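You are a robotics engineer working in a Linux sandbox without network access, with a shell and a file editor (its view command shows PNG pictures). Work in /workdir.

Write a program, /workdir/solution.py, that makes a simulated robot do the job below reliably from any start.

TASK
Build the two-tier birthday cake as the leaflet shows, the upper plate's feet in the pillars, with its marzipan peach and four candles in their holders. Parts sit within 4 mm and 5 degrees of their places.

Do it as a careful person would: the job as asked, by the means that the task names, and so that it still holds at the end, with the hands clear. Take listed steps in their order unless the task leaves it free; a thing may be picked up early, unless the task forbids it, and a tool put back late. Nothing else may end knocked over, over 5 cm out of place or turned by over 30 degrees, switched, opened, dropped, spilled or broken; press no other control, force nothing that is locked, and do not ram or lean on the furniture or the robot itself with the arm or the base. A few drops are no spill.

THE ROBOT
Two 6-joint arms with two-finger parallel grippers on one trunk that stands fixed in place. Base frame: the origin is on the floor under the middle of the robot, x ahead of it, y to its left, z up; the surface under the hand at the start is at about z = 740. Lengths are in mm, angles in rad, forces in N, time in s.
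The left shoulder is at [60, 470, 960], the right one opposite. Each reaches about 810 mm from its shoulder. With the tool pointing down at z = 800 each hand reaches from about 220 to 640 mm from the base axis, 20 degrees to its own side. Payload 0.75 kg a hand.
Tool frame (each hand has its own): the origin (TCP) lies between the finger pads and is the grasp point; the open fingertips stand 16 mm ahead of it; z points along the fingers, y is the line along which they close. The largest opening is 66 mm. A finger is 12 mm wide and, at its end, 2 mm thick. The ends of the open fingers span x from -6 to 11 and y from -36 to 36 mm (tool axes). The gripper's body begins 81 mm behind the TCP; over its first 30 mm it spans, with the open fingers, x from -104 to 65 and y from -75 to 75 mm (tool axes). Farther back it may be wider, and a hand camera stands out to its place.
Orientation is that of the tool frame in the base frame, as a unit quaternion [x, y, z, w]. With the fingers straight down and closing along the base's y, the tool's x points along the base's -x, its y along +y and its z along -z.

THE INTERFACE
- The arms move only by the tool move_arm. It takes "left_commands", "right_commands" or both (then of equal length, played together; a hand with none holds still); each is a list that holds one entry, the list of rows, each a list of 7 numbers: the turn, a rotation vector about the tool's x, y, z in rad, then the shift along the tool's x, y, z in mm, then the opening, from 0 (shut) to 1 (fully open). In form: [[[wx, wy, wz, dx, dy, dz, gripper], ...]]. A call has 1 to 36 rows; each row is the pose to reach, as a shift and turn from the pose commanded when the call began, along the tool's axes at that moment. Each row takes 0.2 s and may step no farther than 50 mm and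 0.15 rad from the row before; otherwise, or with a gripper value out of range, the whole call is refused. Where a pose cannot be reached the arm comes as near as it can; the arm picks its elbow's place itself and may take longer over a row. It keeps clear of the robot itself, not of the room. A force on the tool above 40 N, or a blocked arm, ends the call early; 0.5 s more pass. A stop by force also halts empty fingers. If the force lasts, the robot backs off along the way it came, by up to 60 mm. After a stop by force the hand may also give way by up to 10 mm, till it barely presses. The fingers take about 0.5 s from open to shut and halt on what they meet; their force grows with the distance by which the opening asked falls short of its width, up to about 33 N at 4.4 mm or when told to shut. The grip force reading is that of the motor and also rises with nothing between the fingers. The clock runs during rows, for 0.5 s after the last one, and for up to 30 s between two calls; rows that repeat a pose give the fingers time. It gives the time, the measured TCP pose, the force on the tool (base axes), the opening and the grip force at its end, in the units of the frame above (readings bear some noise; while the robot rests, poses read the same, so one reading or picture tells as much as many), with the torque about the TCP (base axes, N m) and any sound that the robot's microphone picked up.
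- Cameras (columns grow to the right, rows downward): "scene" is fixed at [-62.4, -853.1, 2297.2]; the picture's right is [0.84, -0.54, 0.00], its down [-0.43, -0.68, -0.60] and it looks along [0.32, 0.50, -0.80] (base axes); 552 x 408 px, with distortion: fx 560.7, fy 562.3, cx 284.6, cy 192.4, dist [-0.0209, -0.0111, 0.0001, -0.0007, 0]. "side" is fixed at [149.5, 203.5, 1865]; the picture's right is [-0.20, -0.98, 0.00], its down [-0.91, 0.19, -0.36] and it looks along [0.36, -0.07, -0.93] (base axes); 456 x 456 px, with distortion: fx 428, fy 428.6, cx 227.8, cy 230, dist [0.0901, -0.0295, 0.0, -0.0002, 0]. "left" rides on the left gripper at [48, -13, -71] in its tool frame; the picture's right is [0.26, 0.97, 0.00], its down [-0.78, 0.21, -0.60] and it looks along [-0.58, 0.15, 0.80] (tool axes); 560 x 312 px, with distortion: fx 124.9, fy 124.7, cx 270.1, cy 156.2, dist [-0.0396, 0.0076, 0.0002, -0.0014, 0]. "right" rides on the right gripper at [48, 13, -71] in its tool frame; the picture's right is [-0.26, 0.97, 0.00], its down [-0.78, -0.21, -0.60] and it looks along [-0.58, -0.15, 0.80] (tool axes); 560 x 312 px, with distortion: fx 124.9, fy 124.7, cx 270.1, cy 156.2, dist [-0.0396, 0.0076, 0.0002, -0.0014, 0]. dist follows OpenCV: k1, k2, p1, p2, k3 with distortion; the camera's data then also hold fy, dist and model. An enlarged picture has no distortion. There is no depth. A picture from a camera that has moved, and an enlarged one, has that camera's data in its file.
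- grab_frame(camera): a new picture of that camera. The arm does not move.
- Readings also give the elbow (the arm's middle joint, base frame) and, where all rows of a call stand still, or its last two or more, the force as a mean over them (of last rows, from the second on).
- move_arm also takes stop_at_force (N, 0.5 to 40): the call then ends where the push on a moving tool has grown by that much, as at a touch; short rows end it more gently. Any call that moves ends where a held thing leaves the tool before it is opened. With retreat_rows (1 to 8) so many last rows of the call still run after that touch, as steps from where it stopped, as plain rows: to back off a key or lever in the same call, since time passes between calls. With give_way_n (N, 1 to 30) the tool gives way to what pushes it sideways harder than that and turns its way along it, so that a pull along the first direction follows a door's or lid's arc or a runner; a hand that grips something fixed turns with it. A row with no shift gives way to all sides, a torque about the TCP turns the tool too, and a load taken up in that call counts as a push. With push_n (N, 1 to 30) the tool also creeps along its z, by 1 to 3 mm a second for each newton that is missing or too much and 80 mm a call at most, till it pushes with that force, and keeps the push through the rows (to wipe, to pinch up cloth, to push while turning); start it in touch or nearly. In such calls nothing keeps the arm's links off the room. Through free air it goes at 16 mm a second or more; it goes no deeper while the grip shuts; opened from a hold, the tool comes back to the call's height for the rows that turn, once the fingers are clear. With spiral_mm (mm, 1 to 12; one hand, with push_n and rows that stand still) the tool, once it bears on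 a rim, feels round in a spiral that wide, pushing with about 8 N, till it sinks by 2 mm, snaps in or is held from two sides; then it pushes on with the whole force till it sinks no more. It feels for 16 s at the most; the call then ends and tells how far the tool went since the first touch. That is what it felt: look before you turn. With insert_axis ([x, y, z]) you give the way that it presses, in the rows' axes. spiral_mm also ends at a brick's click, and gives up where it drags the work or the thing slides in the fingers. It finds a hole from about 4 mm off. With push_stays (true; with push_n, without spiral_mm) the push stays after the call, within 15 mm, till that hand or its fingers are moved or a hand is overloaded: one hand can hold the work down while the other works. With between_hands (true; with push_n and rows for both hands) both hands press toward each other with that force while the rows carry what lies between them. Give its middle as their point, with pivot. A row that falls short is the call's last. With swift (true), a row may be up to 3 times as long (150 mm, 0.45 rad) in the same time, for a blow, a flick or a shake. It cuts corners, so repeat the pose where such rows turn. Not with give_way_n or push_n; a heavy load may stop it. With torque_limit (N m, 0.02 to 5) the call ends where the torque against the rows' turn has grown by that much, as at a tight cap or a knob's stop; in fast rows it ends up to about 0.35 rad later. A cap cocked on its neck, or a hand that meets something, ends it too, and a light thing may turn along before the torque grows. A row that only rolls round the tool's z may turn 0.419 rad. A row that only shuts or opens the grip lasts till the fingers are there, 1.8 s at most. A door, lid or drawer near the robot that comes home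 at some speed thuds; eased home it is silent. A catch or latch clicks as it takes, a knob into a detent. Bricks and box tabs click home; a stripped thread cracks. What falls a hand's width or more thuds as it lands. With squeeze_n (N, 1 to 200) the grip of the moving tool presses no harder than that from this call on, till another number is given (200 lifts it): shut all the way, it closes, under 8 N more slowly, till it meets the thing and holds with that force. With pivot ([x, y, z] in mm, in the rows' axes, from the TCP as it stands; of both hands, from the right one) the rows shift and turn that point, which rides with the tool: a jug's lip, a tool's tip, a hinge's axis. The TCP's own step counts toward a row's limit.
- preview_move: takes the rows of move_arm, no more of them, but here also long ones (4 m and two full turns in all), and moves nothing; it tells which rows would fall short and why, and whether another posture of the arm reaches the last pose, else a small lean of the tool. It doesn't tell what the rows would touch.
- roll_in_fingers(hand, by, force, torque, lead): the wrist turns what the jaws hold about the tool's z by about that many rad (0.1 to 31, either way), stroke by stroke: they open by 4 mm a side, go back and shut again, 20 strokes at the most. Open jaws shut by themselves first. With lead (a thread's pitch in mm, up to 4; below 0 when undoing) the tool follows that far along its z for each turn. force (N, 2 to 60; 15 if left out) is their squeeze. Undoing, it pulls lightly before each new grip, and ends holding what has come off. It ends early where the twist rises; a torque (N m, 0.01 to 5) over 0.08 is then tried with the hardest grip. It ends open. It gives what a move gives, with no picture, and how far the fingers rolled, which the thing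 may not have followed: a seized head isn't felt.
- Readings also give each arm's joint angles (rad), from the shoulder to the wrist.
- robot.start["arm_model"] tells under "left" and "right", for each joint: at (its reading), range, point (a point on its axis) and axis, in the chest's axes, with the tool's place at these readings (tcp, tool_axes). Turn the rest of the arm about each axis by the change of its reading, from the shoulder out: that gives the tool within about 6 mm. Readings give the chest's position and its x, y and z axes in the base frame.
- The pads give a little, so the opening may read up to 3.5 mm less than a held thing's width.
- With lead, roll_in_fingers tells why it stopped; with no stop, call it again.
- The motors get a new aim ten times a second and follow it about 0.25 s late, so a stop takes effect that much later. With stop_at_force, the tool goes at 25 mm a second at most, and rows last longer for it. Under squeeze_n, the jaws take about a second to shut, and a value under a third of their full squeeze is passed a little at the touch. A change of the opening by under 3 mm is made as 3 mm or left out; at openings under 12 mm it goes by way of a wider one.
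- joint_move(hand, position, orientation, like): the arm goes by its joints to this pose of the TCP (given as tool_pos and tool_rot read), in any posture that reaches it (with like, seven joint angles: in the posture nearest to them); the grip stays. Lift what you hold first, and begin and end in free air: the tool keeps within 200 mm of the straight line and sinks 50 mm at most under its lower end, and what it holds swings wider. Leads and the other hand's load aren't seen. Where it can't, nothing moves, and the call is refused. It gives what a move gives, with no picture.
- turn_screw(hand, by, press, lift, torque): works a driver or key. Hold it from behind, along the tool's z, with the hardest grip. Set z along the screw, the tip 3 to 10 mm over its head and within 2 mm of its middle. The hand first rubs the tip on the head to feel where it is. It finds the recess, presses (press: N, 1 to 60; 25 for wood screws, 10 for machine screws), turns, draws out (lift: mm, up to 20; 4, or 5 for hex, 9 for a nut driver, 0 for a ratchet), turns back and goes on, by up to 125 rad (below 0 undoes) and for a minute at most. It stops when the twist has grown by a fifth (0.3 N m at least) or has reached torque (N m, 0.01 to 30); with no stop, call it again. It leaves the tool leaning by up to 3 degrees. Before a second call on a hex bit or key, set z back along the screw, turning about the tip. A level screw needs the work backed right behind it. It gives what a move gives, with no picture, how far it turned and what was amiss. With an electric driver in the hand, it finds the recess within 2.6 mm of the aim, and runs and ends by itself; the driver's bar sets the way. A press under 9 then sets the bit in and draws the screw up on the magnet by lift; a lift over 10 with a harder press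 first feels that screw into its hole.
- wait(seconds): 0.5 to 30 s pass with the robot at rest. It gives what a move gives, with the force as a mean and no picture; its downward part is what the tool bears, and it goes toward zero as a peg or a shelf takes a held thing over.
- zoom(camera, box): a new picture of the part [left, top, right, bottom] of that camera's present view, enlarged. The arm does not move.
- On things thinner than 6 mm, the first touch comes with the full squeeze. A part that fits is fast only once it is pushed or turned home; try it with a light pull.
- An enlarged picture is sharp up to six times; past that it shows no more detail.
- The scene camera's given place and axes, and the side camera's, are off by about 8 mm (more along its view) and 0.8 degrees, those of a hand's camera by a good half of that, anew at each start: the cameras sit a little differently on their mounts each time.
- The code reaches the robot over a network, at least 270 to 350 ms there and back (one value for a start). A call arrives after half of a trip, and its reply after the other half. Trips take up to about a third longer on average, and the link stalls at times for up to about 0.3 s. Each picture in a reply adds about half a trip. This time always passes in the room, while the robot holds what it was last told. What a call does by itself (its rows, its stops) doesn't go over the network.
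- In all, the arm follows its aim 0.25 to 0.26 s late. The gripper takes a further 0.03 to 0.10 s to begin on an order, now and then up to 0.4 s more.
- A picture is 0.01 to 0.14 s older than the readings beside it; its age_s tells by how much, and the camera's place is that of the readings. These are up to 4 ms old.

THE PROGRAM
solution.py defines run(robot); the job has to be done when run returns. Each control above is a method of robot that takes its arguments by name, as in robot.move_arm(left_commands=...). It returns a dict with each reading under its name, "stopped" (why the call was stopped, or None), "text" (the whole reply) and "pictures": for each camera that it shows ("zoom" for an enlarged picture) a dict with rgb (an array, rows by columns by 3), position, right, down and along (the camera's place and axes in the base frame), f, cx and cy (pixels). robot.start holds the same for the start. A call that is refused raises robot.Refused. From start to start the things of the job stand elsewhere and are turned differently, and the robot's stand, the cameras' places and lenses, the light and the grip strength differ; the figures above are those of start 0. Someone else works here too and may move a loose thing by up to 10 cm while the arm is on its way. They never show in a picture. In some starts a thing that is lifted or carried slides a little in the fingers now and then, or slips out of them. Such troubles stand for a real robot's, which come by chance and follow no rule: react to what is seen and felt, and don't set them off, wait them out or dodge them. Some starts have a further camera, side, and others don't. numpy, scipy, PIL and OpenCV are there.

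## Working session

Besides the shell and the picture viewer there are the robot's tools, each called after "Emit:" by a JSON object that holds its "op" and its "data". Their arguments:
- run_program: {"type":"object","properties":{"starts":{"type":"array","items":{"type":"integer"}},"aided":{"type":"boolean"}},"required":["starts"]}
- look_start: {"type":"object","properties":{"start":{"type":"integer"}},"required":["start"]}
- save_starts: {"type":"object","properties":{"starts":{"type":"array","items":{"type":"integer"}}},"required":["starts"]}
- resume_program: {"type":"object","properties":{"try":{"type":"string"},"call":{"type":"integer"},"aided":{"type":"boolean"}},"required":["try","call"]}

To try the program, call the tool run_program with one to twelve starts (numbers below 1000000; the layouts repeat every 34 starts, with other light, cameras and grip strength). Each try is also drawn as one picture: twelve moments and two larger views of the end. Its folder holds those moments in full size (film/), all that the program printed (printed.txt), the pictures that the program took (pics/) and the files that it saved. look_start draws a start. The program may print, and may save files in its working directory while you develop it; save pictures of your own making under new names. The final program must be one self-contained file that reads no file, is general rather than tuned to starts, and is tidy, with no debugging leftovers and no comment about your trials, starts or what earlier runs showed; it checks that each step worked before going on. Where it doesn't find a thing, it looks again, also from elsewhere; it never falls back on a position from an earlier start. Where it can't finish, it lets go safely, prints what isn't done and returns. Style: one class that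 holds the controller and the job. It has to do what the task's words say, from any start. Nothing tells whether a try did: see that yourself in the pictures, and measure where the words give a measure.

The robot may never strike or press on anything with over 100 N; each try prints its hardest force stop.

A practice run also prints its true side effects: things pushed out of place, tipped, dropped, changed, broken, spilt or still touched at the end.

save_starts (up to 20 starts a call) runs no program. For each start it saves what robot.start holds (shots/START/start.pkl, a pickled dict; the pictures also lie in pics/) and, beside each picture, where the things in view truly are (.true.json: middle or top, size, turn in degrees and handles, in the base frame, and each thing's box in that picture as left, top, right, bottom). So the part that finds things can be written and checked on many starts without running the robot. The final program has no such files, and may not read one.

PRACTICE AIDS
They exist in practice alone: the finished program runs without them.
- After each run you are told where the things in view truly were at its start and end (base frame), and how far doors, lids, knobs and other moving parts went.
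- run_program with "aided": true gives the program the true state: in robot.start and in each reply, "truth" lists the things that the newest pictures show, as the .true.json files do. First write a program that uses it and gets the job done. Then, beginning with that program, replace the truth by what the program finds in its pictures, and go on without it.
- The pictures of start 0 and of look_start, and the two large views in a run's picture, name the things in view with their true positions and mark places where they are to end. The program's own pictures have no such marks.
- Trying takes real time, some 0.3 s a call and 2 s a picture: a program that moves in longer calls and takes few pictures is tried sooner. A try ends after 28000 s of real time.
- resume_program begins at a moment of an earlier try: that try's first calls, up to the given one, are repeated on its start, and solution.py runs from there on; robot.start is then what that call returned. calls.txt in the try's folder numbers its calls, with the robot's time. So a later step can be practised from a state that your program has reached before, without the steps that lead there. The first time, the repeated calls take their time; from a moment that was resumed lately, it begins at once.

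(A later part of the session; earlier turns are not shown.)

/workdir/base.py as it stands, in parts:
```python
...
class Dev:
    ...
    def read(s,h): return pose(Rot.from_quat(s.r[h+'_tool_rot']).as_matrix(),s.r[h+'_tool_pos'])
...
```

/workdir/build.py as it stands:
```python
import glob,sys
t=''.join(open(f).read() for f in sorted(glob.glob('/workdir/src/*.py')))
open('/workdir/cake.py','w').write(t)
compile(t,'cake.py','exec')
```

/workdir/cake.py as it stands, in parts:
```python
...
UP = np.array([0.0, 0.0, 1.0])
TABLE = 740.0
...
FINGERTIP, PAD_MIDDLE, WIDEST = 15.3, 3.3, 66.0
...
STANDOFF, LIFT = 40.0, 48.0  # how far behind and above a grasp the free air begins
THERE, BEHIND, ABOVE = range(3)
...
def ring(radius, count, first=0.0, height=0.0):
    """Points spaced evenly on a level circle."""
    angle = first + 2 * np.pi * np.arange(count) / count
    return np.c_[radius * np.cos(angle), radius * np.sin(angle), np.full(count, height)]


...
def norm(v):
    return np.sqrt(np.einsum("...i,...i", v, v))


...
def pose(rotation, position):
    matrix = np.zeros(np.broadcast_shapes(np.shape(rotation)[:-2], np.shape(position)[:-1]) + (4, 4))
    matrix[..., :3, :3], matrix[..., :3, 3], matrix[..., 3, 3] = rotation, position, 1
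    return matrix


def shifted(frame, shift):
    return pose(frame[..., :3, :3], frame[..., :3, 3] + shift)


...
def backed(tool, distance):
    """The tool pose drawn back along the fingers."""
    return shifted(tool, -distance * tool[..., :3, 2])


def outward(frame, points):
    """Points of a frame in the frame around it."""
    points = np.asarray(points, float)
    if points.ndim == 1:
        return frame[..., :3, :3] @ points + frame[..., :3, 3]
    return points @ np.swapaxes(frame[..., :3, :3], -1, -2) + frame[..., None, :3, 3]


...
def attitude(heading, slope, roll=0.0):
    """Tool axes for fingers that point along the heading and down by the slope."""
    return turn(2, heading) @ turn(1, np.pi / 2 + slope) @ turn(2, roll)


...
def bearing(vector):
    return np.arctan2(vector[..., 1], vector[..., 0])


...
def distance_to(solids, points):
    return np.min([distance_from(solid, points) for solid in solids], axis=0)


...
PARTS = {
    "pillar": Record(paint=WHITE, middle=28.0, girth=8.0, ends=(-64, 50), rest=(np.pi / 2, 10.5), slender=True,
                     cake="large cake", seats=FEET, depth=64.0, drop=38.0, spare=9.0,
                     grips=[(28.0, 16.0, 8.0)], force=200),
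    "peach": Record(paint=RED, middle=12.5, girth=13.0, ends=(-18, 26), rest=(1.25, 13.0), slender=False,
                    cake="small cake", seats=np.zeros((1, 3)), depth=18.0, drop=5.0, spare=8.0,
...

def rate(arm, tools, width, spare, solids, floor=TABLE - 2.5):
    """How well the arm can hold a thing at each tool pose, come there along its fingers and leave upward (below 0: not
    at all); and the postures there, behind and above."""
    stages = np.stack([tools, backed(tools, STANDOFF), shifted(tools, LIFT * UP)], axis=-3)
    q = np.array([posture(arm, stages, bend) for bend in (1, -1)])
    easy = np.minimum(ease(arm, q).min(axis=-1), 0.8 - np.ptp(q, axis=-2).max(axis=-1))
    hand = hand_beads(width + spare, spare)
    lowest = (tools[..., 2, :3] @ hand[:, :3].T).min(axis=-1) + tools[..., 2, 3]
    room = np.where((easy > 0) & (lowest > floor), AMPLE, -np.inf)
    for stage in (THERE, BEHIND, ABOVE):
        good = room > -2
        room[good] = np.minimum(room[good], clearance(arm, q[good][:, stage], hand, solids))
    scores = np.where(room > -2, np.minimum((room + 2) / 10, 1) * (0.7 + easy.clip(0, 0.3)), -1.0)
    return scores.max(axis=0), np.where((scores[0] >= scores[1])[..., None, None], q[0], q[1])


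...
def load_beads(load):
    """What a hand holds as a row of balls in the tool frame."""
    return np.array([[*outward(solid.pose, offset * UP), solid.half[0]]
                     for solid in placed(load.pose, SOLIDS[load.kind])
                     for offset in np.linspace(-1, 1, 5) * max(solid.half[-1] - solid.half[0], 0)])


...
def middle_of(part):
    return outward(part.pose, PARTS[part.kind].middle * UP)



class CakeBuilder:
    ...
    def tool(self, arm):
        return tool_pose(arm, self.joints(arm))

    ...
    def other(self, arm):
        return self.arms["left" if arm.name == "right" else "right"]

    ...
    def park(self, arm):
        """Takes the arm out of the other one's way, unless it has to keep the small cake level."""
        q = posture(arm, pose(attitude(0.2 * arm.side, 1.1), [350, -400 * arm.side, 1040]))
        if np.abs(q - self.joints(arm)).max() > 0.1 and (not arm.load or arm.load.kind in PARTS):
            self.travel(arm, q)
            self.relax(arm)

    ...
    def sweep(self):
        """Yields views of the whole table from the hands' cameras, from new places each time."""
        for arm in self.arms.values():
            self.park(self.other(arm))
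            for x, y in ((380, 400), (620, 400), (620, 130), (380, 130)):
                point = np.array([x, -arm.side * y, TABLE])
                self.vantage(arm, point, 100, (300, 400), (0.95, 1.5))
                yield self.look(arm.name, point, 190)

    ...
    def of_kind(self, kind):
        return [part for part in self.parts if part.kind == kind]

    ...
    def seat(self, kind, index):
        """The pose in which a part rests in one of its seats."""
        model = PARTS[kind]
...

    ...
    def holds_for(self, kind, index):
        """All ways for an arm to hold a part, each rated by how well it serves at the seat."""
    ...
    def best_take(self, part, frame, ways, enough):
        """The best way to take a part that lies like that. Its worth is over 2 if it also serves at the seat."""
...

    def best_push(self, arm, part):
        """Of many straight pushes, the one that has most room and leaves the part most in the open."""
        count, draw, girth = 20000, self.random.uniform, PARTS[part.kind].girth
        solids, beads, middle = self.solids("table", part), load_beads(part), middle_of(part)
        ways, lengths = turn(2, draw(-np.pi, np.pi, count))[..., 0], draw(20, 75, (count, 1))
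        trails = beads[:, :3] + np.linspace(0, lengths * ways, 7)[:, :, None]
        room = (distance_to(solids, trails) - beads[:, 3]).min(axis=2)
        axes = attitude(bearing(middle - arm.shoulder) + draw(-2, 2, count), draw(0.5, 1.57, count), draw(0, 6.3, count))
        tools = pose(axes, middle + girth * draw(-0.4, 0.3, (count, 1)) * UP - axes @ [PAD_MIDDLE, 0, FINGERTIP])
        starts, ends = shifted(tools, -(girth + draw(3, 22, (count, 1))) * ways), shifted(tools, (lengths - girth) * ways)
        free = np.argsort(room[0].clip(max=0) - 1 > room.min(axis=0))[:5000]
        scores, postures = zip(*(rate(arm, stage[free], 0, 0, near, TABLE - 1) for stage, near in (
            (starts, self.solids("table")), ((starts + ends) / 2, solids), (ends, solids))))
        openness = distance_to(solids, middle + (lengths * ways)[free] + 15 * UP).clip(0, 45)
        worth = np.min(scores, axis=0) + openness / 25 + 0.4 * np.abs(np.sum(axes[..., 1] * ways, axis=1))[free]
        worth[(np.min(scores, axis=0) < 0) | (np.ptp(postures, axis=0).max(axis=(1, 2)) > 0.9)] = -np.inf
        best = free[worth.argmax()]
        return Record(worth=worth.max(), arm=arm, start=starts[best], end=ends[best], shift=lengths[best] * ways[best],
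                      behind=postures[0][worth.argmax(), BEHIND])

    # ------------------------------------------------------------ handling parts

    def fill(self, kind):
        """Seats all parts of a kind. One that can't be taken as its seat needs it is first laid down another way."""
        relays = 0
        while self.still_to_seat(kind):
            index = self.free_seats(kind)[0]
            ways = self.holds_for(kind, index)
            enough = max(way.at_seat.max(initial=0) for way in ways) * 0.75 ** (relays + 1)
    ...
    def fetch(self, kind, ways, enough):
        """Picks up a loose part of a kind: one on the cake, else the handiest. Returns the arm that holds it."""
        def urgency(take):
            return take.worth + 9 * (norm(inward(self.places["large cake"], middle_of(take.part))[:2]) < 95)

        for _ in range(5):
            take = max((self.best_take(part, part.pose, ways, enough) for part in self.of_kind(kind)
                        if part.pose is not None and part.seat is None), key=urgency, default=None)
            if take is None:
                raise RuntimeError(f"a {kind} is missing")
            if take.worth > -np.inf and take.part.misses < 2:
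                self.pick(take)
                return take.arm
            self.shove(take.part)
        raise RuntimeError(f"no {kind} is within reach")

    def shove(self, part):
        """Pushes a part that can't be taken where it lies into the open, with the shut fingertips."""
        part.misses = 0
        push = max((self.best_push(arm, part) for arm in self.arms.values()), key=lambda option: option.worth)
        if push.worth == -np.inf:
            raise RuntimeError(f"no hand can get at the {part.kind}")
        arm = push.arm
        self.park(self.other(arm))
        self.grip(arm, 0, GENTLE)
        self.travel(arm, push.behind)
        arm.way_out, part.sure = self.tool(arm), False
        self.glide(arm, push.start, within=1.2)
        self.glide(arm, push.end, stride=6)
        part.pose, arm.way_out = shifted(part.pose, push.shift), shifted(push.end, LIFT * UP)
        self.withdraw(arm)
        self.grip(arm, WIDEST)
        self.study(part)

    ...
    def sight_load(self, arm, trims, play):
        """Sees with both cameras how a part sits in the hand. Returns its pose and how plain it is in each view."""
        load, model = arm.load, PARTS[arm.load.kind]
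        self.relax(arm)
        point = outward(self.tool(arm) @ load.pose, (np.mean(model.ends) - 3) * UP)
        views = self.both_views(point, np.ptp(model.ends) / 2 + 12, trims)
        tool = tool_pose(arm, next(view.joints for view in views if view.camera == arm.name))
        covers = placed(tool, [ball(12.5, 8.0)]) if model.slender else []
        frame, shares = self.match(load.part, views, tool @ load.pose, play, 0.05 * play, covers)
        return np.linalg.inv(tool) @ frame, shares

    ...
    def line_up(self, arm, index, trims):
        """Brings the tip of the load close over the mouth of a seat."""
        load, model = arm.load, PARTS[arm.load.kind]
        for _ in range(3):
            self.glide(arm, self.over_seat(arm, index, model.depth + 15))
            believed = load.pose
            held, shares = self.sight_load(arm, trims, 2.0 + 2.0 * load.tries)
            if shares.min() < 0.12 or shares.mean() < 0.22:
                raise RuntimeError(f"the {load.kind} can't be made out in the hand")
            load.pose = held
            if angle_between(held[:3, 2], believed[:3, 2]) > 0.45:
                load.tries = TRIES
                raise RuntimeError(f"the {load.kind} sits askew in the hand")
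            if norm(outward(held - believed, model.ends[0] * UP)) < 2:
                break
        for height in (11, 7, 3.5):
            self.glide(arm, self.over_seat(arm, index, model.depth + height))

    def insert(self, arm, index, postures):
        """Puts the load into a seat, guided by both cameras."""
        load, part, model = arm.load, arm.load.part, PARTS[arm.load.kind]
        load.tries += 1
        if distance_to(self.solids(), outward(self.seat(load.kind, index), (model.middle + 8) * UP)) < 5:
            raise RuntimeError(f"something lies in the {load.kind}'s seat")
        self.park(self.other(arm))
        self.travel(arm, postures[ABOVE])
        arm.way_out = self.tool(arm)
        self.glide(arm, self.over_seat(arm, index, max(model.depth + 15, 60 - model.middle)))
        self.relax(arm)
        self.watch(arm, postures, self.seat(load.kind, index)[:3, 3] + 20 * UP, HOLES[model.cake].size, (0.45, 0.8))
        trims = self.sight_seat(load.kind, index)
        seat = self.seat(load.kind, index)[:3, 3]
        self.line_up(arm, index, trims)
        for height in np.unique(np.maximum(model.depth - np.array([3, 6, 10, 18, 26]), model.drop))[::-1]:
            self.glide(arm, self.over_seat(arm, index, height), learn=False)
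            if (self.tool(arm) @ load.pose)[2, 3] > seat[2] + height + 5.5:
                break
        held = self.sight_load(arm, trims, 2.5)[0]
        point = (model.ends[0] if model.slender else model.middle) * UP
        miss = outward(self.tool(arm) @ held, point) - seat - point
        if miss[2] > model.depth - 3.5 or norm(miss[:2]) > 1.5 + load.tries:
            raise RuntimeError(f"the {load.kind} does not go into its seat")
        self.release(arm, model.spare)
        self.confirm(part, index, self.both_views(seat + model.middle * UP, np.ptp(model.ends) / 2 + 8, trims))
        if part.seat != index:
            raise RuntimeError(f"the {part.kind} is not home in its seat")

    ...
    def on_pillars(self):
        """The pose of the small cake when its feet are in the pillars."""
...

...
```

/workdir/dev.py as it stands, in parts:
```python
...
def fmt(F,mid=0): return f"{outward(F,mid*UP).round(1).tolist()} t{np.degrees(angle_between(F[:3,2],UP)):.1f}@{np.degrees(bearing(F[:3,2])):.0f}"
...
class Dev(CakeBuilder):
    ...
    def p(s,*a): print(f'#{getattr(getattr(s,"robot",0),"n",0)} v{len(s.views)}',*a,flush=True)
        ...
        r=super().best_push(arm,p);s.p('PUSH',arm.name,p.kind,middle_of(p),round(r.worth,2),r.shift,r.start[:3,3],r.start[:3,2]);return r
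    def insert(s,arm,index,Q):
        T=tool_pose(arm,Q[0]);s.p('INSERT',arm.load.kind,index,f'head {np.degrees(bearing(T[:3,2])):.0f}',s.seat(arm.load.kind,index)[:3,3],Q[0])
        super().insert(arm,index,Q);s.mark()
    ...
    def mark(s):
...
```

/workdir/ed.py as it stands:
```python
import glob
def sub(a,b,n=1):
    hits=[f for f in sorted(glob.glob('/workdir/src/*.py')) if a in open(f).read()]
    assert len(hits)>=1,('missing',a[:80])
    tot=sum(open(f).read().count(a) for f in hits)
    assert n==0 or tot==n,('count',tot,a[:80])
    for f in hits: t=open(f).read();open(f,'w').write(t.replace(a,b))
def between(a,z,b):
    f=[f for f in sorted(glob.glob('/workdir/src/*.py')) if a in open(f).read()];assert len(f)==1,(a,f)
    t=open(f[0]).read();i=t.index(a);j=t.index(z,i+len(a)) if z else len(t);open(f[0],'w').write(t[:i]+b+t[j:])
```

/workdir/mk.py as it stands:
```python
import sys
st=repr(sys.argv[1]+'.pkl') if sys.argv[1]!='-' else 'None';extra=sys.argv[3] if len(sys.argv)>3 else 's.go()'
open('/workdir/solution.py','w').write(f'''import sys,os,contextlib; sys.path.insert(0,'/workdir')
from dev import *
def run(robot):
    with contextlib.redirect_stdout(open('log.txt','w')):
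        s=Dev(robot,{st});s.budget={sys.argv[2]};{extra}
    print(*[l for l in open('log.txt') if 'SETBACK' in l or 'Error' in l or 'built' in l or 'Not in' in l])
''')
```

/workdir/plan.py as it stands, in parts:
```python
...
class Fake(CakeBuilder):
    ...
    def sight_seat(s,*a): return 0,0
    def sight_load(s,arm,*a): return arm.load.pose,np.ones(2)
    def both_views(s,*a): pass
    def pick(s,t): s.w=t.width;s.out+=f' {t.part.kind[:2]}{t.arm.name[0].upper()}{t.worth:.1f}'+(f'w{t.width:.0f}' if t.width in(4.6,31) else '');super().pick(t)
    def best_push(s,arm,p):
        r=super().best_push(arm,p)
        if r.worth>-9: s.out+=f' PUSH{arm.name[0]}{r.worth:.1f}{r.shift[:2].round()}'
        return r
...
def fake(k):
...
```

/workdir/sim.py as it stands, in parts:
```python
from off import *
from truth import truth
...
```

```bash
cd /workdir && cat > e1.py <<'E'
from ed import *
between('    def best_push(','    # ------------------------------------------------------------ handling parts','''    def best_push(self, arm, part):
        """Of many straight pushes, the one that has most room and leaves the part most in the open."""
        count, draw, girth = 12000, self.random.uniform, PARTS[part.kind].girth
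        solids, beads, middle = self.solids("table", part), load_beads(part), middle_of(part)
        axes = attitude(bearing(middle - arm.shoulder) + draw(-2, 2, count), draw(0.5, 1.5, count), draw(0, 6.3, count))
        tools = pose(axes, middle - axes @ [PAD_MIDDLE, 0, FINGERTIP])
        tools = tools[np.argsort(-rate(arm, tools, 0, 0, solids)[0] + 0.3 * axes[:, 2, 2])[:300]]
        ways, lengths = ring(1.0, count), draw(18, 65, (count, 1))
        room = distance_to(solids, beads[:, :3] + np.linspace(0, lengths * ways, 7)[:, :, None]) - beads[:, 3]
        free = np.argsort(np.any(room < room[0].clip(max=0) - 1 - 4 * (beads[:, 3] < girth), axis=(0, 2)))[:2000]
        ways, lengths = np.tile(ways[free], (3, 1)), np.tile(lengths[free], (3, 1))
        tools = shifted(self.random.choice(tools, len(ways)), girth * draw(-0.4, 0.4, lengths.shape) * UP)
        starts = shifted(tools, -(girth + draw(3, 22, lengths.shape)) * ways)
        ends = shifted(tools, (lengths - girth) * ways)
        stages = (starts, self.solids("table")), ((starts + ends) / 2, solids), (ends, solids)
        scores, postures = zip(*(rate(arm, stage, 0, 0, near, TABLE - 1) for stage, near in stages))
        openness = distance_to(solids, middle + lengths * ways + 10 * UP).clip(0, 35)
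        worth = np.min(scores, axis=0) + openness / 20 + 0.4 * np.abs(np.sum(tools[:, :3, 1] * ways, axis=1))
        worth[(np.min(scores, axis=0) < 0) | (np.ptp(postures, axis=0).max(axis=(1, 2)) > 0.9)] = -np.inf
        best = worth.argmax()
        return Record(worth=worth[best], arm=arm, behind=postures[0][best, BEHIND], start=starts[best], end=ends[best],
                      shift=lengths[best] * ways[best])

''')
sub("ways, lengths = ring(1.0, count), draw","ways, lengths = self.random.permutation(ring(1.0, count)), draw")
E
python3 e1.py && python3 build.py && sed -i 's/\[:3\]:/[:1]:/' t2.py && python3 t2.py | tr -d "'"; python3 plan.py 30
```

```text
30 [r w26 -8.1 large cake/0 s45, r w26 -12.3 large cake/0 s43] 1.6 [18.85  5.17]
30 [r w26 -3.5 candle/0 s32, r w26 -12.3 large cake/0 s43] 1.7 [27.85  5.96]
25 [r w5 -3.5 candle block/0 s52, r w31 -5.0 candle block/0 s84] 2.0 [64.72  1.93]
25 [r w5 -3.5 candle block/0 s52, r w31 -5.0 candle block/0 s84] 1.9 [60.98  7.48]
16 [r w5 -2.5 candle block/0 s64, r w15 -2.6 candle block/0 s45] 2.4 [55.8  -7.44]
16 [r w5 -2.5 candle block/0 s64, r w15 -2.6 candle block/0 s45] 2.4 [43.45 -2.12]
12 [r w15 -1.8 candle/0 s64, r w15 -4.1 candle/0 s62] 2.5 [ 13.21 -35.58]
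12 [r w15 -0.7 candle/0 s65, r w15 -3.2 candle block/0 s62] 2.7 [ 30.89 -35.56]
30 [ 651. -293.]  piL4.6 piL4.6 piL4.6 piL4.6 PUSHr1.4[17. -7.] PUSHr1.5[-5. 21.] FAIL no hand can get at the peach 21
```

```bash
cd /workdir && cat > e1.py <<'E'
from ed import *
sub('''    def best_push(self, arm, part):
        """Of many straight pushes, the one that has most room and leaves the part most in the open."""''',
'''    def pushes(self, arm, part):
        """Yields straight pushes to different places, those first that have most room and end most in the open."""''')
sub('''        best = worth.argmax()
        return Record(worth=worth[best], arm=arm, behind=postures[0][best, BEHIND], start=starts[best], end=ends[best],
                      shift=lengths[best] * ways[best])
''','''        while worth.max() > -np.inf:
            best = worth.argmax()
            yield Record(worth=worth[best], arm=arm, behind=postures[0][best, BEHIND], start=starts[best],
                         end=ends[best], shift=lengths[best] * ways[best])
            worth[norm(lengths * ways - lengths[best] * ways[best]) < 12] = -np.inf
''')
sub("self.shove(take.part)","self.shove(take.part, ways)")
between('    def shove(','        self.park(self.other(arm))','''    def shove(self, part, ways):
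        """Pushes a part that can't be taken where it lies to where it can, with the shut fingertips."""
        def gain(push):
            return push.worth + max(self.best_take(part, shifted(part.pose, push.shift), ways, np.inf).worth, -2)

        part.misses = 0
        pushes = [push for arm in self.arms.values() for push in itertools.islice(self.pushes(arm, part), 12)]
        if not pushes:
            raise RuntimeError(f"no hand can get at the {part.kind}")
        push = max(pushes, key=gain)
        arm = push.arm
''')
E
python3 e1.py && python3 build.py && python3 - <<'E'
import re
t=open('plan.py').read()
i=t.index("    def best_push");j=t.index("    def insert(s")
t=t[:i]+"""    def shove(s,p,w):
        o=p.pose;super().shove(p,w);s.out+=f' PUSH{(p.pose-o)[:2,3].round()}'
"""+t[j:]
open('plan.py','w').write(t)
t=open('dev.py').read()
i=t.index("    def best_push");j=t.index("    def insert(s")
t=t[:i]+"""    def shove(s,p,w):
        s.p('SHOVE',p.kind,fmt(p.pose,PARTS[p.kind].middle));s.mark();super().shove(p,w)
    def study(s,p):
        if sys._getframe(1).f_code.co_name=='shove': s.p(' pushed to',middle_of(p))
        super().study(p)
"""+t[j:]
open('dev.py','w').write(t)
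E
cat > t2.py <<'E'
from plan import *
s=fake(30);p=s.of_kind('peach')[0]
for i,o in enumerate(s.of_kind('pillar')): o.pose=s.seat('pillar',i);o.seat=i
s.places['small cake']=s.on_pillars();W=s.holds_for('peach',0)
for u in s.pushes(s.arms['right'],p): print(u.shift[:2],round(u.worth,1),s.best_take(p,shifted(p.pose,u.shift),W,9).worth)
for dy in (20,0,-20,-40): print(dy,[round(s.best_take(p,shifted(p.pose,[dx,dy,0]),W,9).worth,1) for dx in (-20,-10,0,10,20,35,50)])
E
python3 t2.py | sed 's/np.float64//g'; python3 plan.py 30 25 16
```

```text
[18.85  5.17] 1.6 -inf
20 [-inf, -inf, -inf, -inf, -inf, -inf, -inf]
0 [-inf, -inf, -inf, -inf, -inf, -inf, -inf]
-20 [-inf, -inf, (0.3), -inf, -inf, -inf, -inf]
-40 [(0.6), (0.6), (0.6), (0.4), (-0.2), -inf, -inf]
30 [ 651. -293.]  piL4.6 piL4.6 piL4.6 piL4.6 PUSH[17. -7.] PUSH[-5. 21.] FAIL no hand can get at the peach 19
25 [ 722. -157.]  piL4.5 piL4.6 piL4.6 piL4.6 peR0.9 peR4.6 hoL3.5(0.2) hoR4.4 hoR0.7w31 hoL4.2 PUSH[-57.  23.] hoR3.8 caR4.5 caR4.5 caR4.4 caR4.5 37
16 [ 672. -208.]  piL4.6 piL4.6 piL4.6 piL4.6 peR4.6 hoR0.9 hoL4.0 hoR4.4 hoL4.2 PUSH[-63.   8.] hoR4.4 caR4.5 caR4.5 caR4.4 caR4.5 45
```

```bash
cd /workdir && cat > e1.py <<'E'
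from ed import *
sub('''        tools = shifted(self.random.choice(tools, len(ways)), girth * draw(-0.4, 0.4, lengths.shape) * UP)
''','''        tools = self.random.choice(tools, len(ways))
        overhang = np.sum(-tools[:, :3, 2] * ways, axis=1, keepdims=True).clip(0)
        tools = shifted(tools, girth * draw(-0.4, 0.3 + overhang) * UP)
''')
E
python3 e1.py && python3 build.py && sed -i '$d' t2.py && python3 t2.py; python3 plan.py 30
```

```text
[18.85  5.17] 1.6 -inf
[  4.19 -24.  ] 1.5 0.2670925388108165
30 [ 651. -293.]  piL4.6 piL4.6 piL4.6 piL4.6 FAIL no hand can get at the peach 10
```

```bash
cd /workdir && cat > e1.py <<'E'
from ed import *
sub("def rate(arm, tools, width, spare, solids, floor=TABLE - 2.5):","def rate(arm, tools, width, spare, solids, floor=TABLE - 2.5, lift=LIFT):")
sub("shifted(tools, LIFT * UP)], axis=-3)","shifted(tools, lift * UP)], axis=-3)")
sub("-rate(arm, tools, 0, 0, solids)[0] +","-rate(arm, tools, 0, 0, solids, lift=0)[0] +")
sub("near, TABLE - 1) for","near, TABLE - 1, 0) for")
sub("shifted(push.end, LIFT * UP)","backed(push.end, STANDOFF)")
E
python3 e1.py && python3 build.py && cat >> t2.py <<'E'
import cake
_r=cake.rate
def r2(*a,**k):
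    o=_r(*a,**k);print(len(o[0]),(o[0]>=0).sum());return o
cake.rate=r2
_a=np.any
def a2(x,**k):
    o=_a(x,**k);print('free',(~o).sum());return o
np.any=a2
print([u.shift[:2].round() for u in s.pushes(s.arms['right'],p)])
E
python3 t2.py; python3 plan.py 30
```

```text
[18.85  5.17] 1.6 -inf
[  4.19 -24.  ] 1.5 0.2670925388108165
12000 35
free 5214
free 1
6000 28
6000 389
6000 101
[]
30 [ 651. -293.]  piL4.6 piL4.6 piL4.6 piL4.6 FAIL no hand can get at the peach 9
```

```bash
cd /workdir && cat > e1.py <<'E'
from ed import *
between('        tools = tools[np.argsort(-rate(','        overhang =','''        handy = rate(arm, tools, 0, 0, solids, lift=0)[0] >= 0
        ways, lengths = ring(1.0, count), draw(18, 65, (count, 1))
        room = distance_to(solids, beads[:, :3] + np.linspace(0, lengths * ways, 7)[:, :, None]) - beads[:, 3]
        free = np.all(room > room[0].clip(max=0) - 1 - 4 * (beads[:, 3] < girth), axis=(0, 2))
        if not (handy.any() and free.any()):
            return
        tools, chosen = self.random.choice(tools[handy], count), self.random.choice(np.flatnonzero(free), count)
        ways, lengths = ways[chosen], lengths[chosen]
''')
E
python3 e1.py && python3 build.py && sed -i '/_a=np.any/,/np.any=a2/d' t2.py; time python3 t2.py; python3 plan.py 30 25 16
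```

```text
[  1.45 -24.02] 1.5 0.4400297215563354
[16.85  8.56] 1.5 -inf
[  9.26 -59.03] 1.3 0.4266171491663899
12000 30
12000 810
12000 6902
12000 2308
[array([18.,  7.]), array([ 10., -17.]), array([25., -5.])]
30 [ 651. -293.]  piL4.6 piL4.6 piL4.6 piL4.6 PUSH[ -0. -19.] peR0.2 peR4.6 hoR3.6(0.6) hoR4.4 hoR0.9 hoL4.3 hoR4.4 caR4.5 caR4.5 caR4.5 caR4.5 39
25 [ 722. -157.]  piL4.5 piL4.6 piL4.6 piL4.6 peR0.9 peR4.6 hoL3.5(0.2) hoR4.4 hoR0.7w31 hoL4.2 PUSH[-55.  21.] hoR3.8 caR4.5 caR4.5 caR4.4 caR4.5 42
16 [ 672. -208.]  piL4.6 piL4.6 piL4.6 piL4.6 peR4.6 hoR0.9 hoL4.0 hoR4.4 hoL4.2 PUSH[-64.   9.] hoR4.4 caR4.5 caR4.5 caR4.4 caR4.5 46
real	0m27.963s
user	0m26.429s
sys	0m2.524s
```

```bash
cd /workdir && grep -B14 "SETBACK" runs/044_start47/log.txt | grep "seat slid\|sight_load\|INSERT\|SETBACK" | sed 's/ v[0-9]* / /; s/  */ /g' | cut -c1-120; grep -A3 "SETBACK" runs/044_start47/log.txt | grep "track" | cut -c1-90; grep -B5 "SETBACK" runs/044_start47/log.txt | grep " at " | sed 's/ v[0-9]* / /; s/  */ /g' | tr '\n' ' '; echo; for r in 43 49 55 47; do grep -A1 "INSERT candle" runs/044_start$r/log.txt | grep slid | sed 's/ v[0-9]* / /; s/  */ /g'; done; grep -h -B1 -A5 "track large.*\[0\.[0-9]*\]$" runs/044_*/log.txt | grep "track" | sed 's/ v[0-9]* / /; s/  */ /g'
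```

```text
#253 INSERT pillar 3 head -24 [622. -16.06 822. ] [ 0.81 1. 0.9 -1.22 0.39 1.35]
#267 seat slid [-0.6 -0.2] trims [0. 0. 0.] [0. 0.1 0.1] [0.29 0.75]
#272 f15 sight_load pillar [622.6, -16.4, 930.9] t2.3@69 [0.7 0.61] d [-0.8 0.6 1.6]
#277 f16 sight_load pillar [622.9, -16.4, 929.0] t0.4@-136 [0.62 0.67] d [ 0.1 -0.3 0.6]
#294 f17 sight_load pillar [623.4, -15.7, 884.7] t1.4@-16 [0.64 0.61] d [-0.4 -0.1 -2.3]
#294 SETBACK RuntimeError('the pillar does not go into its seat') ['fill', 'insert']
#315 INSERT pillar 3 head -24 [621.78 -16. 822. ] [ 0.81 1. 0.9 -1.23 0.39 1.33]
#335 seat slid [-0.1 -0.5] trims [0. 0. 0.] [0. 0.1 0.1] [0.27 0.83]
#340 f18 sight_load pillar [623.4, -17.0, 929.2] t0.5@-8 [0.59 0.59] d [-0.4 -0. -0.2]
#352 f19 sight_load pillar [623.8, -15.9, 882.9] t1.7@-21 [0.66 0.58] d [ 0.1 0.3 -2.7]
#352 SETBACK RuntimeError('the pillar does not go into its seat') ['fill', 'insert']
#449 INSERT pillar 0 head -60 [622.03 68.54 822. ] [ 0.48 0.83 1.22 1.47 0.52 -1.74]
#460 seat slid [-0.2 0. ] trims [0. 0. 0.] [0. 0. 0.] [0.21 0.84]
#465 f26 sight_load pillar [622.6, 71.0, 925.7] t2.2@21 [0.83 0.64] d [-0.4 2.1 1.1]
#470 f27 sight_load pillar [623.0, 68.1, 928.6] t0.5@138 [0.76 0.67] d [-0.4 0.1 0.5]
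#486 f28 sight_load pillar [623.2, 68.4, 883.5] t1.9@-45 [0.75 0.68] d [ 0.4 0.1 -1.7]
#486 SETBACK RuntimeError('the pillar does not go into its seat') ['fill', 'insert']
#315 v65  track large cake [0.35 0.17 0.   0.06] [0.83 0.76]
#371 v73  track large cake [ 0.3   0.51  0.   -0.01] [0.8  0.92]
#506 v94  track large cake [0.49 0.08 0.   0.38] [0.83 0.79]
#285 at [-0.4 0.1 1.6] 0.3 #287 at [-0. 0.4 1.8] 0.4 #289 at [ 0.3 -0.1 2.7] 0.3 #291 at [0.4 0.8 0.4] 0.2 #346 at [-0.5 -0.8 3.2] 0.2 #347 at [0.2 0. 1.1] 0.1 #348 at [0.6 0.9 0.1] 0.2 #349 at [-0.1 0.5 -1. ] 0.3 #478 at [-0. 0.4 0.8] 0.2 #480 at [0.4 0.3 0.4] 0.2 #482 at [-0.1 0.3 0.3] 0.2 #483 at [-0.2 -0.3 -0.6] 0.1 
#978 seat slid [-0.7 0.4] trims [ 0.1 -0.1 0.2] [-0.3 -0.1 -0.5] [0.49 0.43]
#1033 seat slid [0.1 0.2] trims [ 0. -0. 0.] [-0.2 -0. -0.3] [0.41 0.46]
#1099 seat slid [ 0.7 -0.2] trims [-0. 0.1 -0.1] [0. 0. 0.1] [0.42 0.5 ]
#1162 seat slid [0.5 0.3] trims [-0. -0. 0.] [0.1 0. 0.1] [0.44 0.39]
#990 seat slid [-0.4 -0. ] trims [-0.2 0.2 -0.2] [-0. -0.1 -0.1] [0.5 0.39]
#1051 seat slid [-0.5 0.3] trims [-0.5 0.4 -0.6] [-0.1 -0.3 -0.4] [0.46 0.43]
#1110 seat slid [ 0.9 -0.1] trims [-0.3 0.5 -0.6] [ 0.1 -0. 0.1] [0.39 0.43]
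#1182 seat slid [0.2 0.4] trims [-0.1 0.3 -0.4] [ 0. -0. 0.] [0.37 0.37]
#1191 seat slid [-0.4 -0.4] trims [-0.1 0.1 -0.2] [-0.1 -0.2 -0.4] [0.45 0.46]
#1258 seat slid [-0.1 -0. ] trims [ 0. -0.1 0.2] [0. 0. 0.1] [0.35 0.41]
#1380 seat slid [-0.5 1.6] trims [-0. 0. -0.] [ 0.1 -0. 0.1] [0.4 0.34]
#1301 seat slid [-0.7 -0.1] trims [-0.1 0.2 -0.3] [-0.2 -0.3 -0.5] [0.5 0.48]
#1370 seat slid [-0.4 0.1] trims [ 0. 0. -0.] [-0.3 0. -0.5] [0.46 0.45]
#1425 seat slid [-0.2 -0.1] trims [ 0. 0.5 -0.8] [-0.4 -0.1 -0.6] [0.4 0.4]
#1495 seat slid [0.4 0.1] trims [-0. 0.3 -0.5] [-0.4 -0. -0.5] [0.43 0.35]
#537 track large cake [-0.11 0.14 0. 0.46] [0.63]
#769 track large cake [-0.16 -0.19 0. 0.2 ] [0.61]
#557 track large cake [0.99 1.16 0. 0.16] [0.63]
#568 track large cake [ 1.15 0.73 0. -0.01] [0.6]
#576 track large cake [ 0.12 0.23 0. -0.29] [0.62]
#561 track large cake [ 0.22 1.18 0. -0.28] [0.6]
```

```bash
cd /workdir && cat > e1.py <<'E'
from ed import *
sub('''        """Sees with both cameras how a part sits in the hand. Returns its pose and how plain it is in each view."""''',
'''        """Sees a held part with both cameras. Returns its pose, that in the hand, and how plain each view shows it."""''')
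sub("        return np.linalg.inv(tool) @ frame, shares","        return frame, np.linalg.inv(tool) @ frame, shares")
sub("            held, shares = self.sight_load(","            _, held, shares = self.sight_load(")
sub('''        held = self.sight_load(arm, trims, 2.5)[0]
''','')
sub("outward(self.tool(arm) @ held, point) - seat - point","outward(self.sight_load(arm, trims, 2.5)[0], point) - seat - point")
E
python3 e1.py && python3 build.py && sed -i 's/return arm.load.pose,np.ones(2)/return s.tool(arm)@arm.load.pose,arm.load.pose,np.ones(2)/' plan.py && python3 plan.py 3 && awk 'length>120' cake.py; python3 mk.py - 10
```

```text
3 [ 714. -218.]  piL4.6 piL4.6 piL4.6 piL4.6 peR3.3 hoR3.6(0.6) hoR4.4 hoL3.7 hoR4.2 caR4.5 caR4.5 caR4.5 caR4.5 24
```

Emit:
{"op": "run_program", "data": {"starts": [64,59,50,46,56,60]}}

```text
start 64: the program ran to its end; ended at 1874 s after 1437 calls; force stops 0; side effects: none; picture: runs/045_start64/film.png
truly, at the start (base frame, mm): cake pillar middle [416.0, 248.0, 803.0], turned -69.0 degrees; cake pillar middle [434.0, 201.0, 803.0], turned -69.0 degrees; cake pillar middle [463.0, 266.0, 803.0], turned -69.0 degrees; cake pillar middle [481.0, 219.0, 803.0], turned -69.0 degrees; small cake middle [617.0, 359.0, 804.0], turned -92.0 degrees; candle holder middle [467.0, -424.0, 748.0], turned -29.0 degrees; birthday candle middle [525.0, -153.0, 776.0], turned -89.0 degrees; candle holder middle [501.0, -393.0, 748.0], turned -16.0 degrees; birthday candle middle [526.0, -198.0, 776.0], turned -89.0 degrees; candle holder middle [398.0, -336.0, 748.0], turned -70.0 degrees; birthday candle middle [527.0, -243.0, 776.0], turned -89.0 degrees; candle holder middle [438.0, -329.0, 747.0], turned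 -87.0 degrees; birthday candle middle [528.0, -288.0, 776.0], turned -89.0 degrees; marzipan peach middle [623.0, -55.0, 749.0], turned 88.0 degrees; candle block middle [502.0, -241.0, 753.0], turned -89.0 degrees; pillar block middle [448.0, 234.0, 760.0], turned -69.0 degrees
truly, at the end (base frame, mm): cake pillar middle [486.0, -12.0, 815.0], turned -22.0 degrees; cake pillar middle [486.0, 73.0, 815.0], turned -44.0 degrees; cake pillar middle [571.0, -12.0, 815.0], turned 43.0 degrees; cake pillar middle [571.0, 73.0, 815.0], turned -32.0 degrees; small cake middle [529.0, 29.0, 891.0], turned -90.0 degrees; candle holder middle [528.0, -2.0, 917.0], turned 180.0 degrees; birthday candle middle [560.0, 29.0, 952.0], turned -65.0 degrees; candle holder middle [529.0, 60.0, 917.0], turned 27.0 degrees; birthday candle middle [528.0, -2.0, 952.0], turned -71.0 degrees; candle holder middle [560.0, 29.0, 917.0], turned 13.0 degrees; birthday candle middle [529.0, 60.0, 952.0], turned -52.0 degrees; candle holder middle [497.0, 29.0, 917.0], turned 57.0 degrees; birthday candle middle [497.0, 29.0, 952.0], turned -67.0 degrees; marzipan peach middle [529.0, 30.0, 923.0], turned 85.0 degrees; pillar block middle [445.0, 234.0, 760.0], turned -68.0 degrees; candle block middle [502.0, -241.0, 753.0], turned -89.0 degrees
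#1281 v199 SETBACK RuntimeError('the candle is not home in its seat') ['fill', 'insert']
 The cake is built.

start 59: the program ran to its end; ended at 2056 s after 1539 calls; force stops 0; side effects: none; picture: runs/045_start59/film.png
truly, at the start (base frame, mm): cake pillar middle [509.0, 262.0, 803.0], turned -97.0 degrees; cake pillar middle [504.0, 212.0, 803.0], turned -97.0 degrees; cake pillar middle [559.0, 256.0, 803.0], turned -97.0 degrees; cake pillar middle [553.0, 206.0, 803.0], turned -97.0 degrees; small cake middle [629.0, 398.0, 804.0], turned -87.0 degrees; candle holder middle [474.0, -139.0, 748.0], turned -4.0 degrees; birthday candle middle [559.0, -163.0, 776.0], turned -90.0 degrees; candle holder middle [539.0, -126.0, 748.0], turned 101.0 degrees; birthday candle middle [559.0, -208.0, 776.0], turned -90.0 degrees; candle holder middle [420.0, -58.0, 748.0], turned -148.0 degrees; birthday candle middle [559.0, -253.0, 776.0], turned -90.0 degrees; candle holder middle [499.0, -413.0, 748.0], turned -166.0 degrees; birthday candle middle [559.0, -298.0, 776.0], turned -90.0 degrees; marzipan peach middle [705.0, -277.0, 755.0], turned -101.0 degrees; candle block middle [534.0, -250.0, 753.0], turned -90.0 degrees; large cake middle [579.0, 30.0, 781.0], turned -90.0 degrees
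truly, at the end (base frame, mm): cake pillar middle [621.0, 72.0, 815.0], turned -54.0 degrees; cake pillar middle [536.0, -13.0, 815.0], turned -68.0 degrees; cake pillar middle [621.0, -13.0, 815.0], turned -41.0 degrees; cake pillar middle [537.0, 72.0, 815.0], turned -103.0 degrees; small cake middle [578.0, 28.0, 891.0], turned -90.0 degrees; candle holder middle [578.0, 59.0, 917.0], turned 4.0 degrees; birthday candle middle [609.0, 28.0, 952.0], turned -59.0 degrees; candle holder middle [547.0, 28.0, 917.0], turned 51.0 degrees; birthday candle middle [578.0, -3.0, 952.0], turned -66.0 degrees; candle holder middle [609.0, 28.0, 917.0], turned 51.0 degrees; birthday candle middle [578.0, 59.0, 952.0], turned -52.0 degrees; candle holder middle [577.0, -3.0, 917.0], turned 174.0 degrees; birthday candle middle [547.0, 28.0, 952.0], turned -60.0 degrees; marzipan peach middle [577.0, 28.0, 923.0], turned 40.0 degrees; pillar block middle [532.0, 234.0, 760.0], turned -97.0 degrees; candle block middle [535.0, -249.0, 753.0], turned -90.0 degrees
#172 v42 SETBACK RuntimeError('the candle block was not found') ['survey', 'take_stock', 'find_block']
 The cake is built.

start 50: the program ran to its end; ended at 1291 s after 982 calls; force stops 0; side effects: pc upper is still touched; picture: runs/045_start50/film.png
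truly, at the start (base frame, mm): cake pillar middle [362.0, 299.0, 803.0], turned -84.0 degrees; cake pillar middle [367.0, 250.0, 803.0], turned -84.0 degrees; cake pillar middle [411.0, 305.0, 803.0], turned -84.0 degrees; cake pillar middle [416.0, 255.0, 803.0], turned -84.0 degrees; small cake middle [511.0, 448.0, 804.0], turned -56.0 degrees; candle holder middle [527.0, -360.0, 748.0], turned -78.0 degrees; candle holder middle [396.0, -292.0, 748.0], turned 102.0 degrees; candle holder middle [535.0, -63.0, 748.0], turned -91.0 degrees; candle holder middle [382.0, -3.0, 748.0], turned 146.0 degrees; marzipan peach middle [437.0, -65.0, 749.0], turned -171.0 degrees; pillar block middle [389.0, 277.0, 760.0], turned -84.0 degrees; large cake middle [529.0, 80.0, 781.0], turned -90.0 degrees; candle block middle [524.0, -201.0, 753.0], turned -71.0 degrees
truly, at the end (base frame, mm): cake pillar middle [487.0, 38.0, 815.0], turned -31.0 degrees; cake pillar middle [487.0, 123.0, 815.0], turned -52.0 degrees; cake pillar middle [572.0, 37.0, 815.0], turned -71.0 degrees; cake pillar middle [572.0, 123.0, 815.0], turned -44.0 degrees; small cake middle [496.0, 445.0, 972.0], turned -58.0 degrees; candle holder middle [527.0, -360.0, 748.0], turned -78.0 degrees; candle holder middle [396.0, -292.0, 748.0], turned 102.0 degrees; candle holder middle [535.0, -63.0, 748.0], turned -91.0 degrees; candle holder middle [382.0, -3.0, 748.0], turned 146.0 degrees; marzipan peach middle [437.0, -65.0, 749.0], turned -171.0 degrees; wooden riser middle [512.0, 449.0, 763.0], turned -57.0 degrees; pillar block middle [388.0, 278.0, 760.0], turned -84.0 degrees; candle block middle [524.0, -201.0, 753.0], turned -71.0 degrees; large cake middle [529.0, 80.0, 781.0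], turned -90.0 degrees; birthday cake leaflet middle [760.0, -217.0, 873.0], turned -87.0 degrees
#162 v40 SETBACK RuntimeError('the pillar block was not found') ['survey', 'take_stock', 'find_block']
 #321 v80 SETBACK RuntimeError('the pillar block was not found') ['survey', 'take_stock', 'find_block']
 #870 v180 SETBACK RuntimeError('the left arm cannot follow the line') ['stack', 'lower_plate', 'glide']
 #887 v183 SETBACK RuntimeError('the left arm cannot follow the line') ['stack', 'lower_plate', 'glide']
 #901 v186 SETBACK RuntimeError('the left arm cannot follow the line') ['stack', 'lower_plate', 'glide']
 #917 v189 SETBACK RuntimeError('the left arm cannot follow the line') ['stack', 'lower_plate', 'glide']
 #933 v192 SETBACK RuntimeError('the left arm cannot follow the line') ['stack', 'lower_plate', 'glide']
 #949 v195 SETBACK RuntimeError('the left arm cannot follow the line') ['stack', 'lower_plate', 'glide']
 #964 v198 SETBACK RuntimeError('the left arm cannot follow the line') ['stack', 'lower_plate', 'glide']
 #982 v201 SETBACK RuntimeError('the left arm cannot follow the line') ['stack', 'lower_plate', 'glide']

start 46: the program ran to its end; ended at 916 s after 720 calls; force stops 0; side effects: pc upper is still touched; picture: runs/045_start46/film.png
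truly, at the start (base frame, mm): cake pillar middle [420.0, 392.0, 803.0], turned -91.0 degrees; cake pillar middle [419.0, 342.0, 803.0], turned -91.0 degrees; cake pillar middle [470.0, 391.0, 803.0], turned -91.0 degrees; cake pillar middle [469.0, 341.0, 803.0], turned -91.0 degrees; small cake middle [519.0, 535.0, 804.0], turned -74.0 degrees; candle holder middle [365.0, 242.0, 748.0], turned 18.0 degrees; birthday candle middle [525.0, -24.0, 776.0], turned -87.0 degrees; candle holder middle [380.0, 194.0, 748.0], turned -73.0 degrees; birthday candle middle [528.0, -69.0, 776.0], turned -87.0 degrees; candle holder middle [362.0, -78.0, 748.0], turned -140.0 degrees; birthday candle middle [530.0, -114.0, 776.0], turned -87.0 degrees; candle holder middle [597.0, -49.0, 748.0], turned -41.0 degrees; birthday candle middle [532.0, -159.0, 776.0], turned -87.0 degrees; marzipan peach middle [535.0, -256.0, 749.0], turned -100.0 degrees; candle block middle [505.0, -113.0, 753.0], turned -87.0 degrees; pillar block middle [444.0, 367.0, 760.0], turned -91.0 degrees
truly, at the end (base frame, mm): cake pillar middle [572.0, 138.0, 815.0], turned -80.0 degrees; cake pillar middle [487.0, 222.0, 815.0], turned -90.0 degrees; cake pillar middle [572.0, 223.0, 815.0], turned -117.0 degrees; cake pillar middle [487.0, 138.0, 815.0], turned -134.0 degrees; small cake middle [504.0, 537.0, 972.0], turned -73.0 degrees; candle holder middle [365.0, 242.0, 748.0], turned 18.0 degrees; birthday candle middle [525.0, -24.0, 776.0], turned -87.0 degrees; candle holder middle [380.0, 194.0, 748.0], turned -73.0 degrees; birthday candle middle [528.0, -69.0, 776.0], turned -87.0 degrees; candle holder middle [362.0, -78.0, 748.0], turned -140.0 degrees; birthday candle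 middle [530.0, -114.0, 776.0], turned -87.0 degrees; candle holder middle [597.0, -49.0, 748.0], turned -41.0 degrees; birthday candle middle [532.0, -159.0, 776.0], turned -87.0 degrees; marzipan peach middle [535.0, -256.0, 749.0], turned -100.0 degrees; wooden riser middle [520.0, 536.0, 763.0], turned -74.0 degrees; pillar block middle [445.0, 366.0, 760.0], turned -92.0 degrees
#581 v103 SETBACK RuntimeError('the left arm cannot follow the line') ['stack', 'lower_plate', 'glide']
 #596 v106 SETBACK RuntimeError('the left arm cannot follow the line') ['stack', 'lower_plate', 'glide']
 #611 v109 SETBACK RuntimeError('the left arm cannot follow the line') ['stack', 'lower_plate', 'glide']
 #626 v112 SETBACK RuntimeError('the left arm cannot follow the line') ['stack', 'lower_plate', 'glide']
 #641 v115 SETBACK RuntimeError('the left arm cannot follow the line') ['stack', 'lower_plate', 'glide']
 #656 v118 SETBACK RuntimeError('the left arm cannot follow the line') ['stack', 'lower_plate', 'glide']
 #672 v121 SETBACK RuntimeError('the left arm cannot follow the line') ['stack', 'lower_plate', 'glide']
 #688 v124 SETBACK RuntimeError('the left arm cannot follow the line') ['stack', 'lower_plate', 'glide']
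 #704 v127 SETBACK RuntimeError('the left arm cannot follow the line') ['stack', 'lower_plate', 'glide']
 #720 v130 SETBACK RuntimeError('the left arm cannot follow the line') ['stack', 'lower_plate', 'glide']

start 56: the program ran to its end; ended at 932 s after 691 calls; force stops 0; side effects: pc upper is still touched; picture: runs/045_start56/film.png
truly, at the start (base frame, mm): cake pillar middle [514.0, 303.0, 803.0], turned -94.0 degrees; cake pillar middle [511.0, 253.0, 803.0], turned -94.0 degrees; cake pillar middle [564.0, 300.0, 803.0], turned -94.0 degrees; cake pillar middle [561.0, 250.0, 803.0], turned -94.0 degrees; small cake middle [438.0, 464.0, 804.0], turned -115.0 degrees; candle holder middle [362.0, -165.0, 748.0], turned 95.0 degrees; birthday candle middle [492.0, -127.0, 776.0], turned -87.0 degrees; candle holder middle [600.0, -218.0, 748.0], turned -26.0 degrees; birthday candle middle [494.0, -172.0, 776.0], turned -87.0 degrees; candle holder middle [616.0, -85.0, 748.0], turned -19.0 degrees; birthday candle middle [497.0, -217.0, 776.0], turned -87.0 degrees; candle holder middle [380.0, -48.0, 748.0], turned 69.0 degrees; birthday candle middle [499.0, -262.0, 776.0], turned -87.0 degrees; marzipan peach middle [533.0, -265.0, 749.0], turned -134.0 degrees; candle block middle [471.0, -216.0, 753.0], turned -87.0 degrees; large cake middle [529.0, 80.0, 781.0], turned -90.0 degrees
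truly, at the end (base frame, mm): cake pillar middle [487.0, 123.0, 815.0], turned -93.0 degrees; cake pillar middle [571.0, 38.0, 815.0], turned -162.0 degrees; cake pillar middle [486.0, 37.0, 815.0], turned -88.0 degrees; cake pillar middle [572.0, 123.0, 815.0], turned -84.0 degrees; small cake middle [424.0, 450.0, 970.0], turned -113.0 degrees; candle holder middle [362.0, -165.0, 748.0], turned 95.0 degrees; birthday candle middle [492.0, -127.0, 776.0], turned -87.0 degrees; candle holder middle [600.0, -218.0, 748.0], turned -26.0 degrees; birthday candle middle [494.0, -172.0, 776.0], turned -87.0 degrees; candle holder middle [616.0, -85.0, 748.0], turned -19.0 degrees; birthday candle middle [497.0, -217.0, 776.0], turned -87.0 degrees; candle holder middle [380.0, -48.0, 748.0], turned 69.0 degrees; birthday candle middle [499.0, -262.0, 776.0], turned -87.0 degrees; marzipan peach middle [533.0, -265.0, 749.0], turned -134.0 degrees; wooden riser middle [438.0, 464.0, 763.0], turned -115.0 degrees; pillar block middle [537.0, 276.0, 760.0], turned -94.0 degrees
#556 v100 SETBACK RuntimeError('the left arm cannot follow the line') ['stack', 'lower_plate', 'glide']
 #572 v103 SETBACK RuntimeError('the left arm cannot follow the line') ['stack', 'lower_plate', 'glide']
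 #585 v106 SETBACK RuntimeError('the left arm cannot follow the line') ['stack', 'lower_plate', 'glide']
 #601 v109 SETBACK RuntimeError('the left arm cannot follow the line') ['stack', 'lower_plate', 'glide']
 #616 v112 SETBACK RuntimeError('the left arm cannot follow the line') ['stack', 'lower_plate', 'glide']
 #631 v115 SETBACK RuntimeError('the left arm cannot follow the line') ['stack', 'lower_plate', 'glide']
 #645 v118 SETBACK RuntimeError('the left arm cannot follow the line') ['stack', 'lower_plate', 'glide']
 #660 v121 SETBACK RuntimeError('the left arm cannot follow the line') ['stack', 'lower_plate', 'glide']
 #676 v124 SETBACK RuntimeError('the left arm cannot follow the line') ['stack', 'lower_plate', 'glide']
 #691 v127 SETBACK RuntimeError('the left arm cannot follow the line') ['stack', 'lower_plate', 'glide']

start 60: the program ran to its end; ended at 919 s after 707 calls; force stops 0; side effects: pc upper is still touched; picture: runs/045_start60/film.png
truly, at the start (base frame, mm): cake pillar middle [460.0, 241.0, 803.0], turned -59.0 degrees; cake pillar middle [485.0, 198.0, 803.0], turned -59.0 degrees; cake pillar middle [503.0, 266.0, 803.0], turned -59.0 degrees; cake pillar middle [528.0, 223.0, 803.0], turned -59.0 degrees; small cake middle [561.0, 407.0, 804.0], turned -84.0 degrees; candle holder middle [602.0, -194.0, 748.0], turned -3.0 degrees; birthday candle middle [543.0, -130.0, 776.0], turned -90.0 degrees; candle holder middle [571.0, -283.0, 748.0], turned 1.0 degrees; birthday candle middle [543.0, -175.0, 776.0], turned -90.0 degrees; candle holder middle [415.0, -282.0, 748.0], turned 90.0 degrees; birthday candle middle [542.0, -220.0, 776.0], turned -90.0 degrees; candle holder middle [661.0, -293.0, 748.0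], turned 52.0 degrees; birthday candle middle [542.0, -265.0, 776.0], turned -90.0 degrees; marzipan peach middle [413.0, -136.0, 749.0], turned -55.0 degrees; pillar block middle [494.0, 232.0, 760.0], turned -59.0 degrees; large cake middle [579.0, 30.0, 781.0], turned -90.0 degrees
truly, at the end (base frame, mm): cake pillar middle [537.0, -12.0, 815.0], turned -44.0 degrees; cake pillar middle [536.0, 73.0, 815.0], turned -44.0 degrees; cake pillar middle [622.0, -13.0, 815.0], turned -40.0 degrees; cake pillar middle [621.0, 72.0, 815.0], turned -48.0 degrees; small cake middle [544.0, 409.0, 971.0], turned -81.0 degrees; candle holder middle [602.0, -194.0, 748.0], turned -3.0 degrees; birthday candle middle [543.0, -130.0, 776.0], turned -90.0 degrees; candle holder middle [571.0, -283.0, 748.0], turned 1.0 degrees; birthday candle middle [543.0, -175.0, 776.0], turned -90.0 degrees; candle holder middle [415.0, -282.0, 748.0], turned 90.0 degrees; birthday candle middle [542.0, -220.0, 776.0], turned -90.0 degrees; candle holder middle [661.0, -293.0, 748.0], turned 52.0 degrees; birthday candle middle [542.0, -265.0, 776.0], turned -90.0 degrees; marzipan peach middle [413.0, -136.0, 749.0], turned -55.0 degrees; wooden riser middle [563.0, 407.0, 763.0], turned -84.0 degrees; pillar block middle [494.0, 233.0, 760.0], turned -60.0 degrees
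#574 v99 SETBACK RuntimeError('the left arm cannot follow the line') ['stack', 'lower_plate', 'glide']
 #590 v102 SETBACK RuntimeError('the left arm cannot follow the line') ['stack', 'lower_plate', 'glide']
 #603 v105 SETBACK RuntimeError('the left arm cannot follow the line') ['stack', 'lower_plate', 'glide']
 #617 v108 SETBACK RuntimeError('the left arm cannot follow the line') ['stack', 'lower_plate', 'glide']
 #633 v111 SETBACK RuntimeError('the left arm cannot follow the line') ['stack', 'lower_plate', 'glide']
 #649 v114 SETBACK RuntimeError('the left arm cannot follow the line') ['stack', 'lower_plate', 'glide']
 #662 v117 SETBACK RuntimeError('the left arm cannot follow the line') ['stack', 'lower_plate', 'glide']
 #678 v120 SETBACK RuntimeError('the left arm cannot follow the line') ['stack', 'lower_plate', 'glide']
 #692 v123 SETBACK RuntimeError('the left arm cannot follow the line') ['stack', 'lower_plate', 'glide']
 #707 v126 SETBACK RuntimeError('the left arm cannot follow the line') ['stack', 'lower_plate', 'glide']
```

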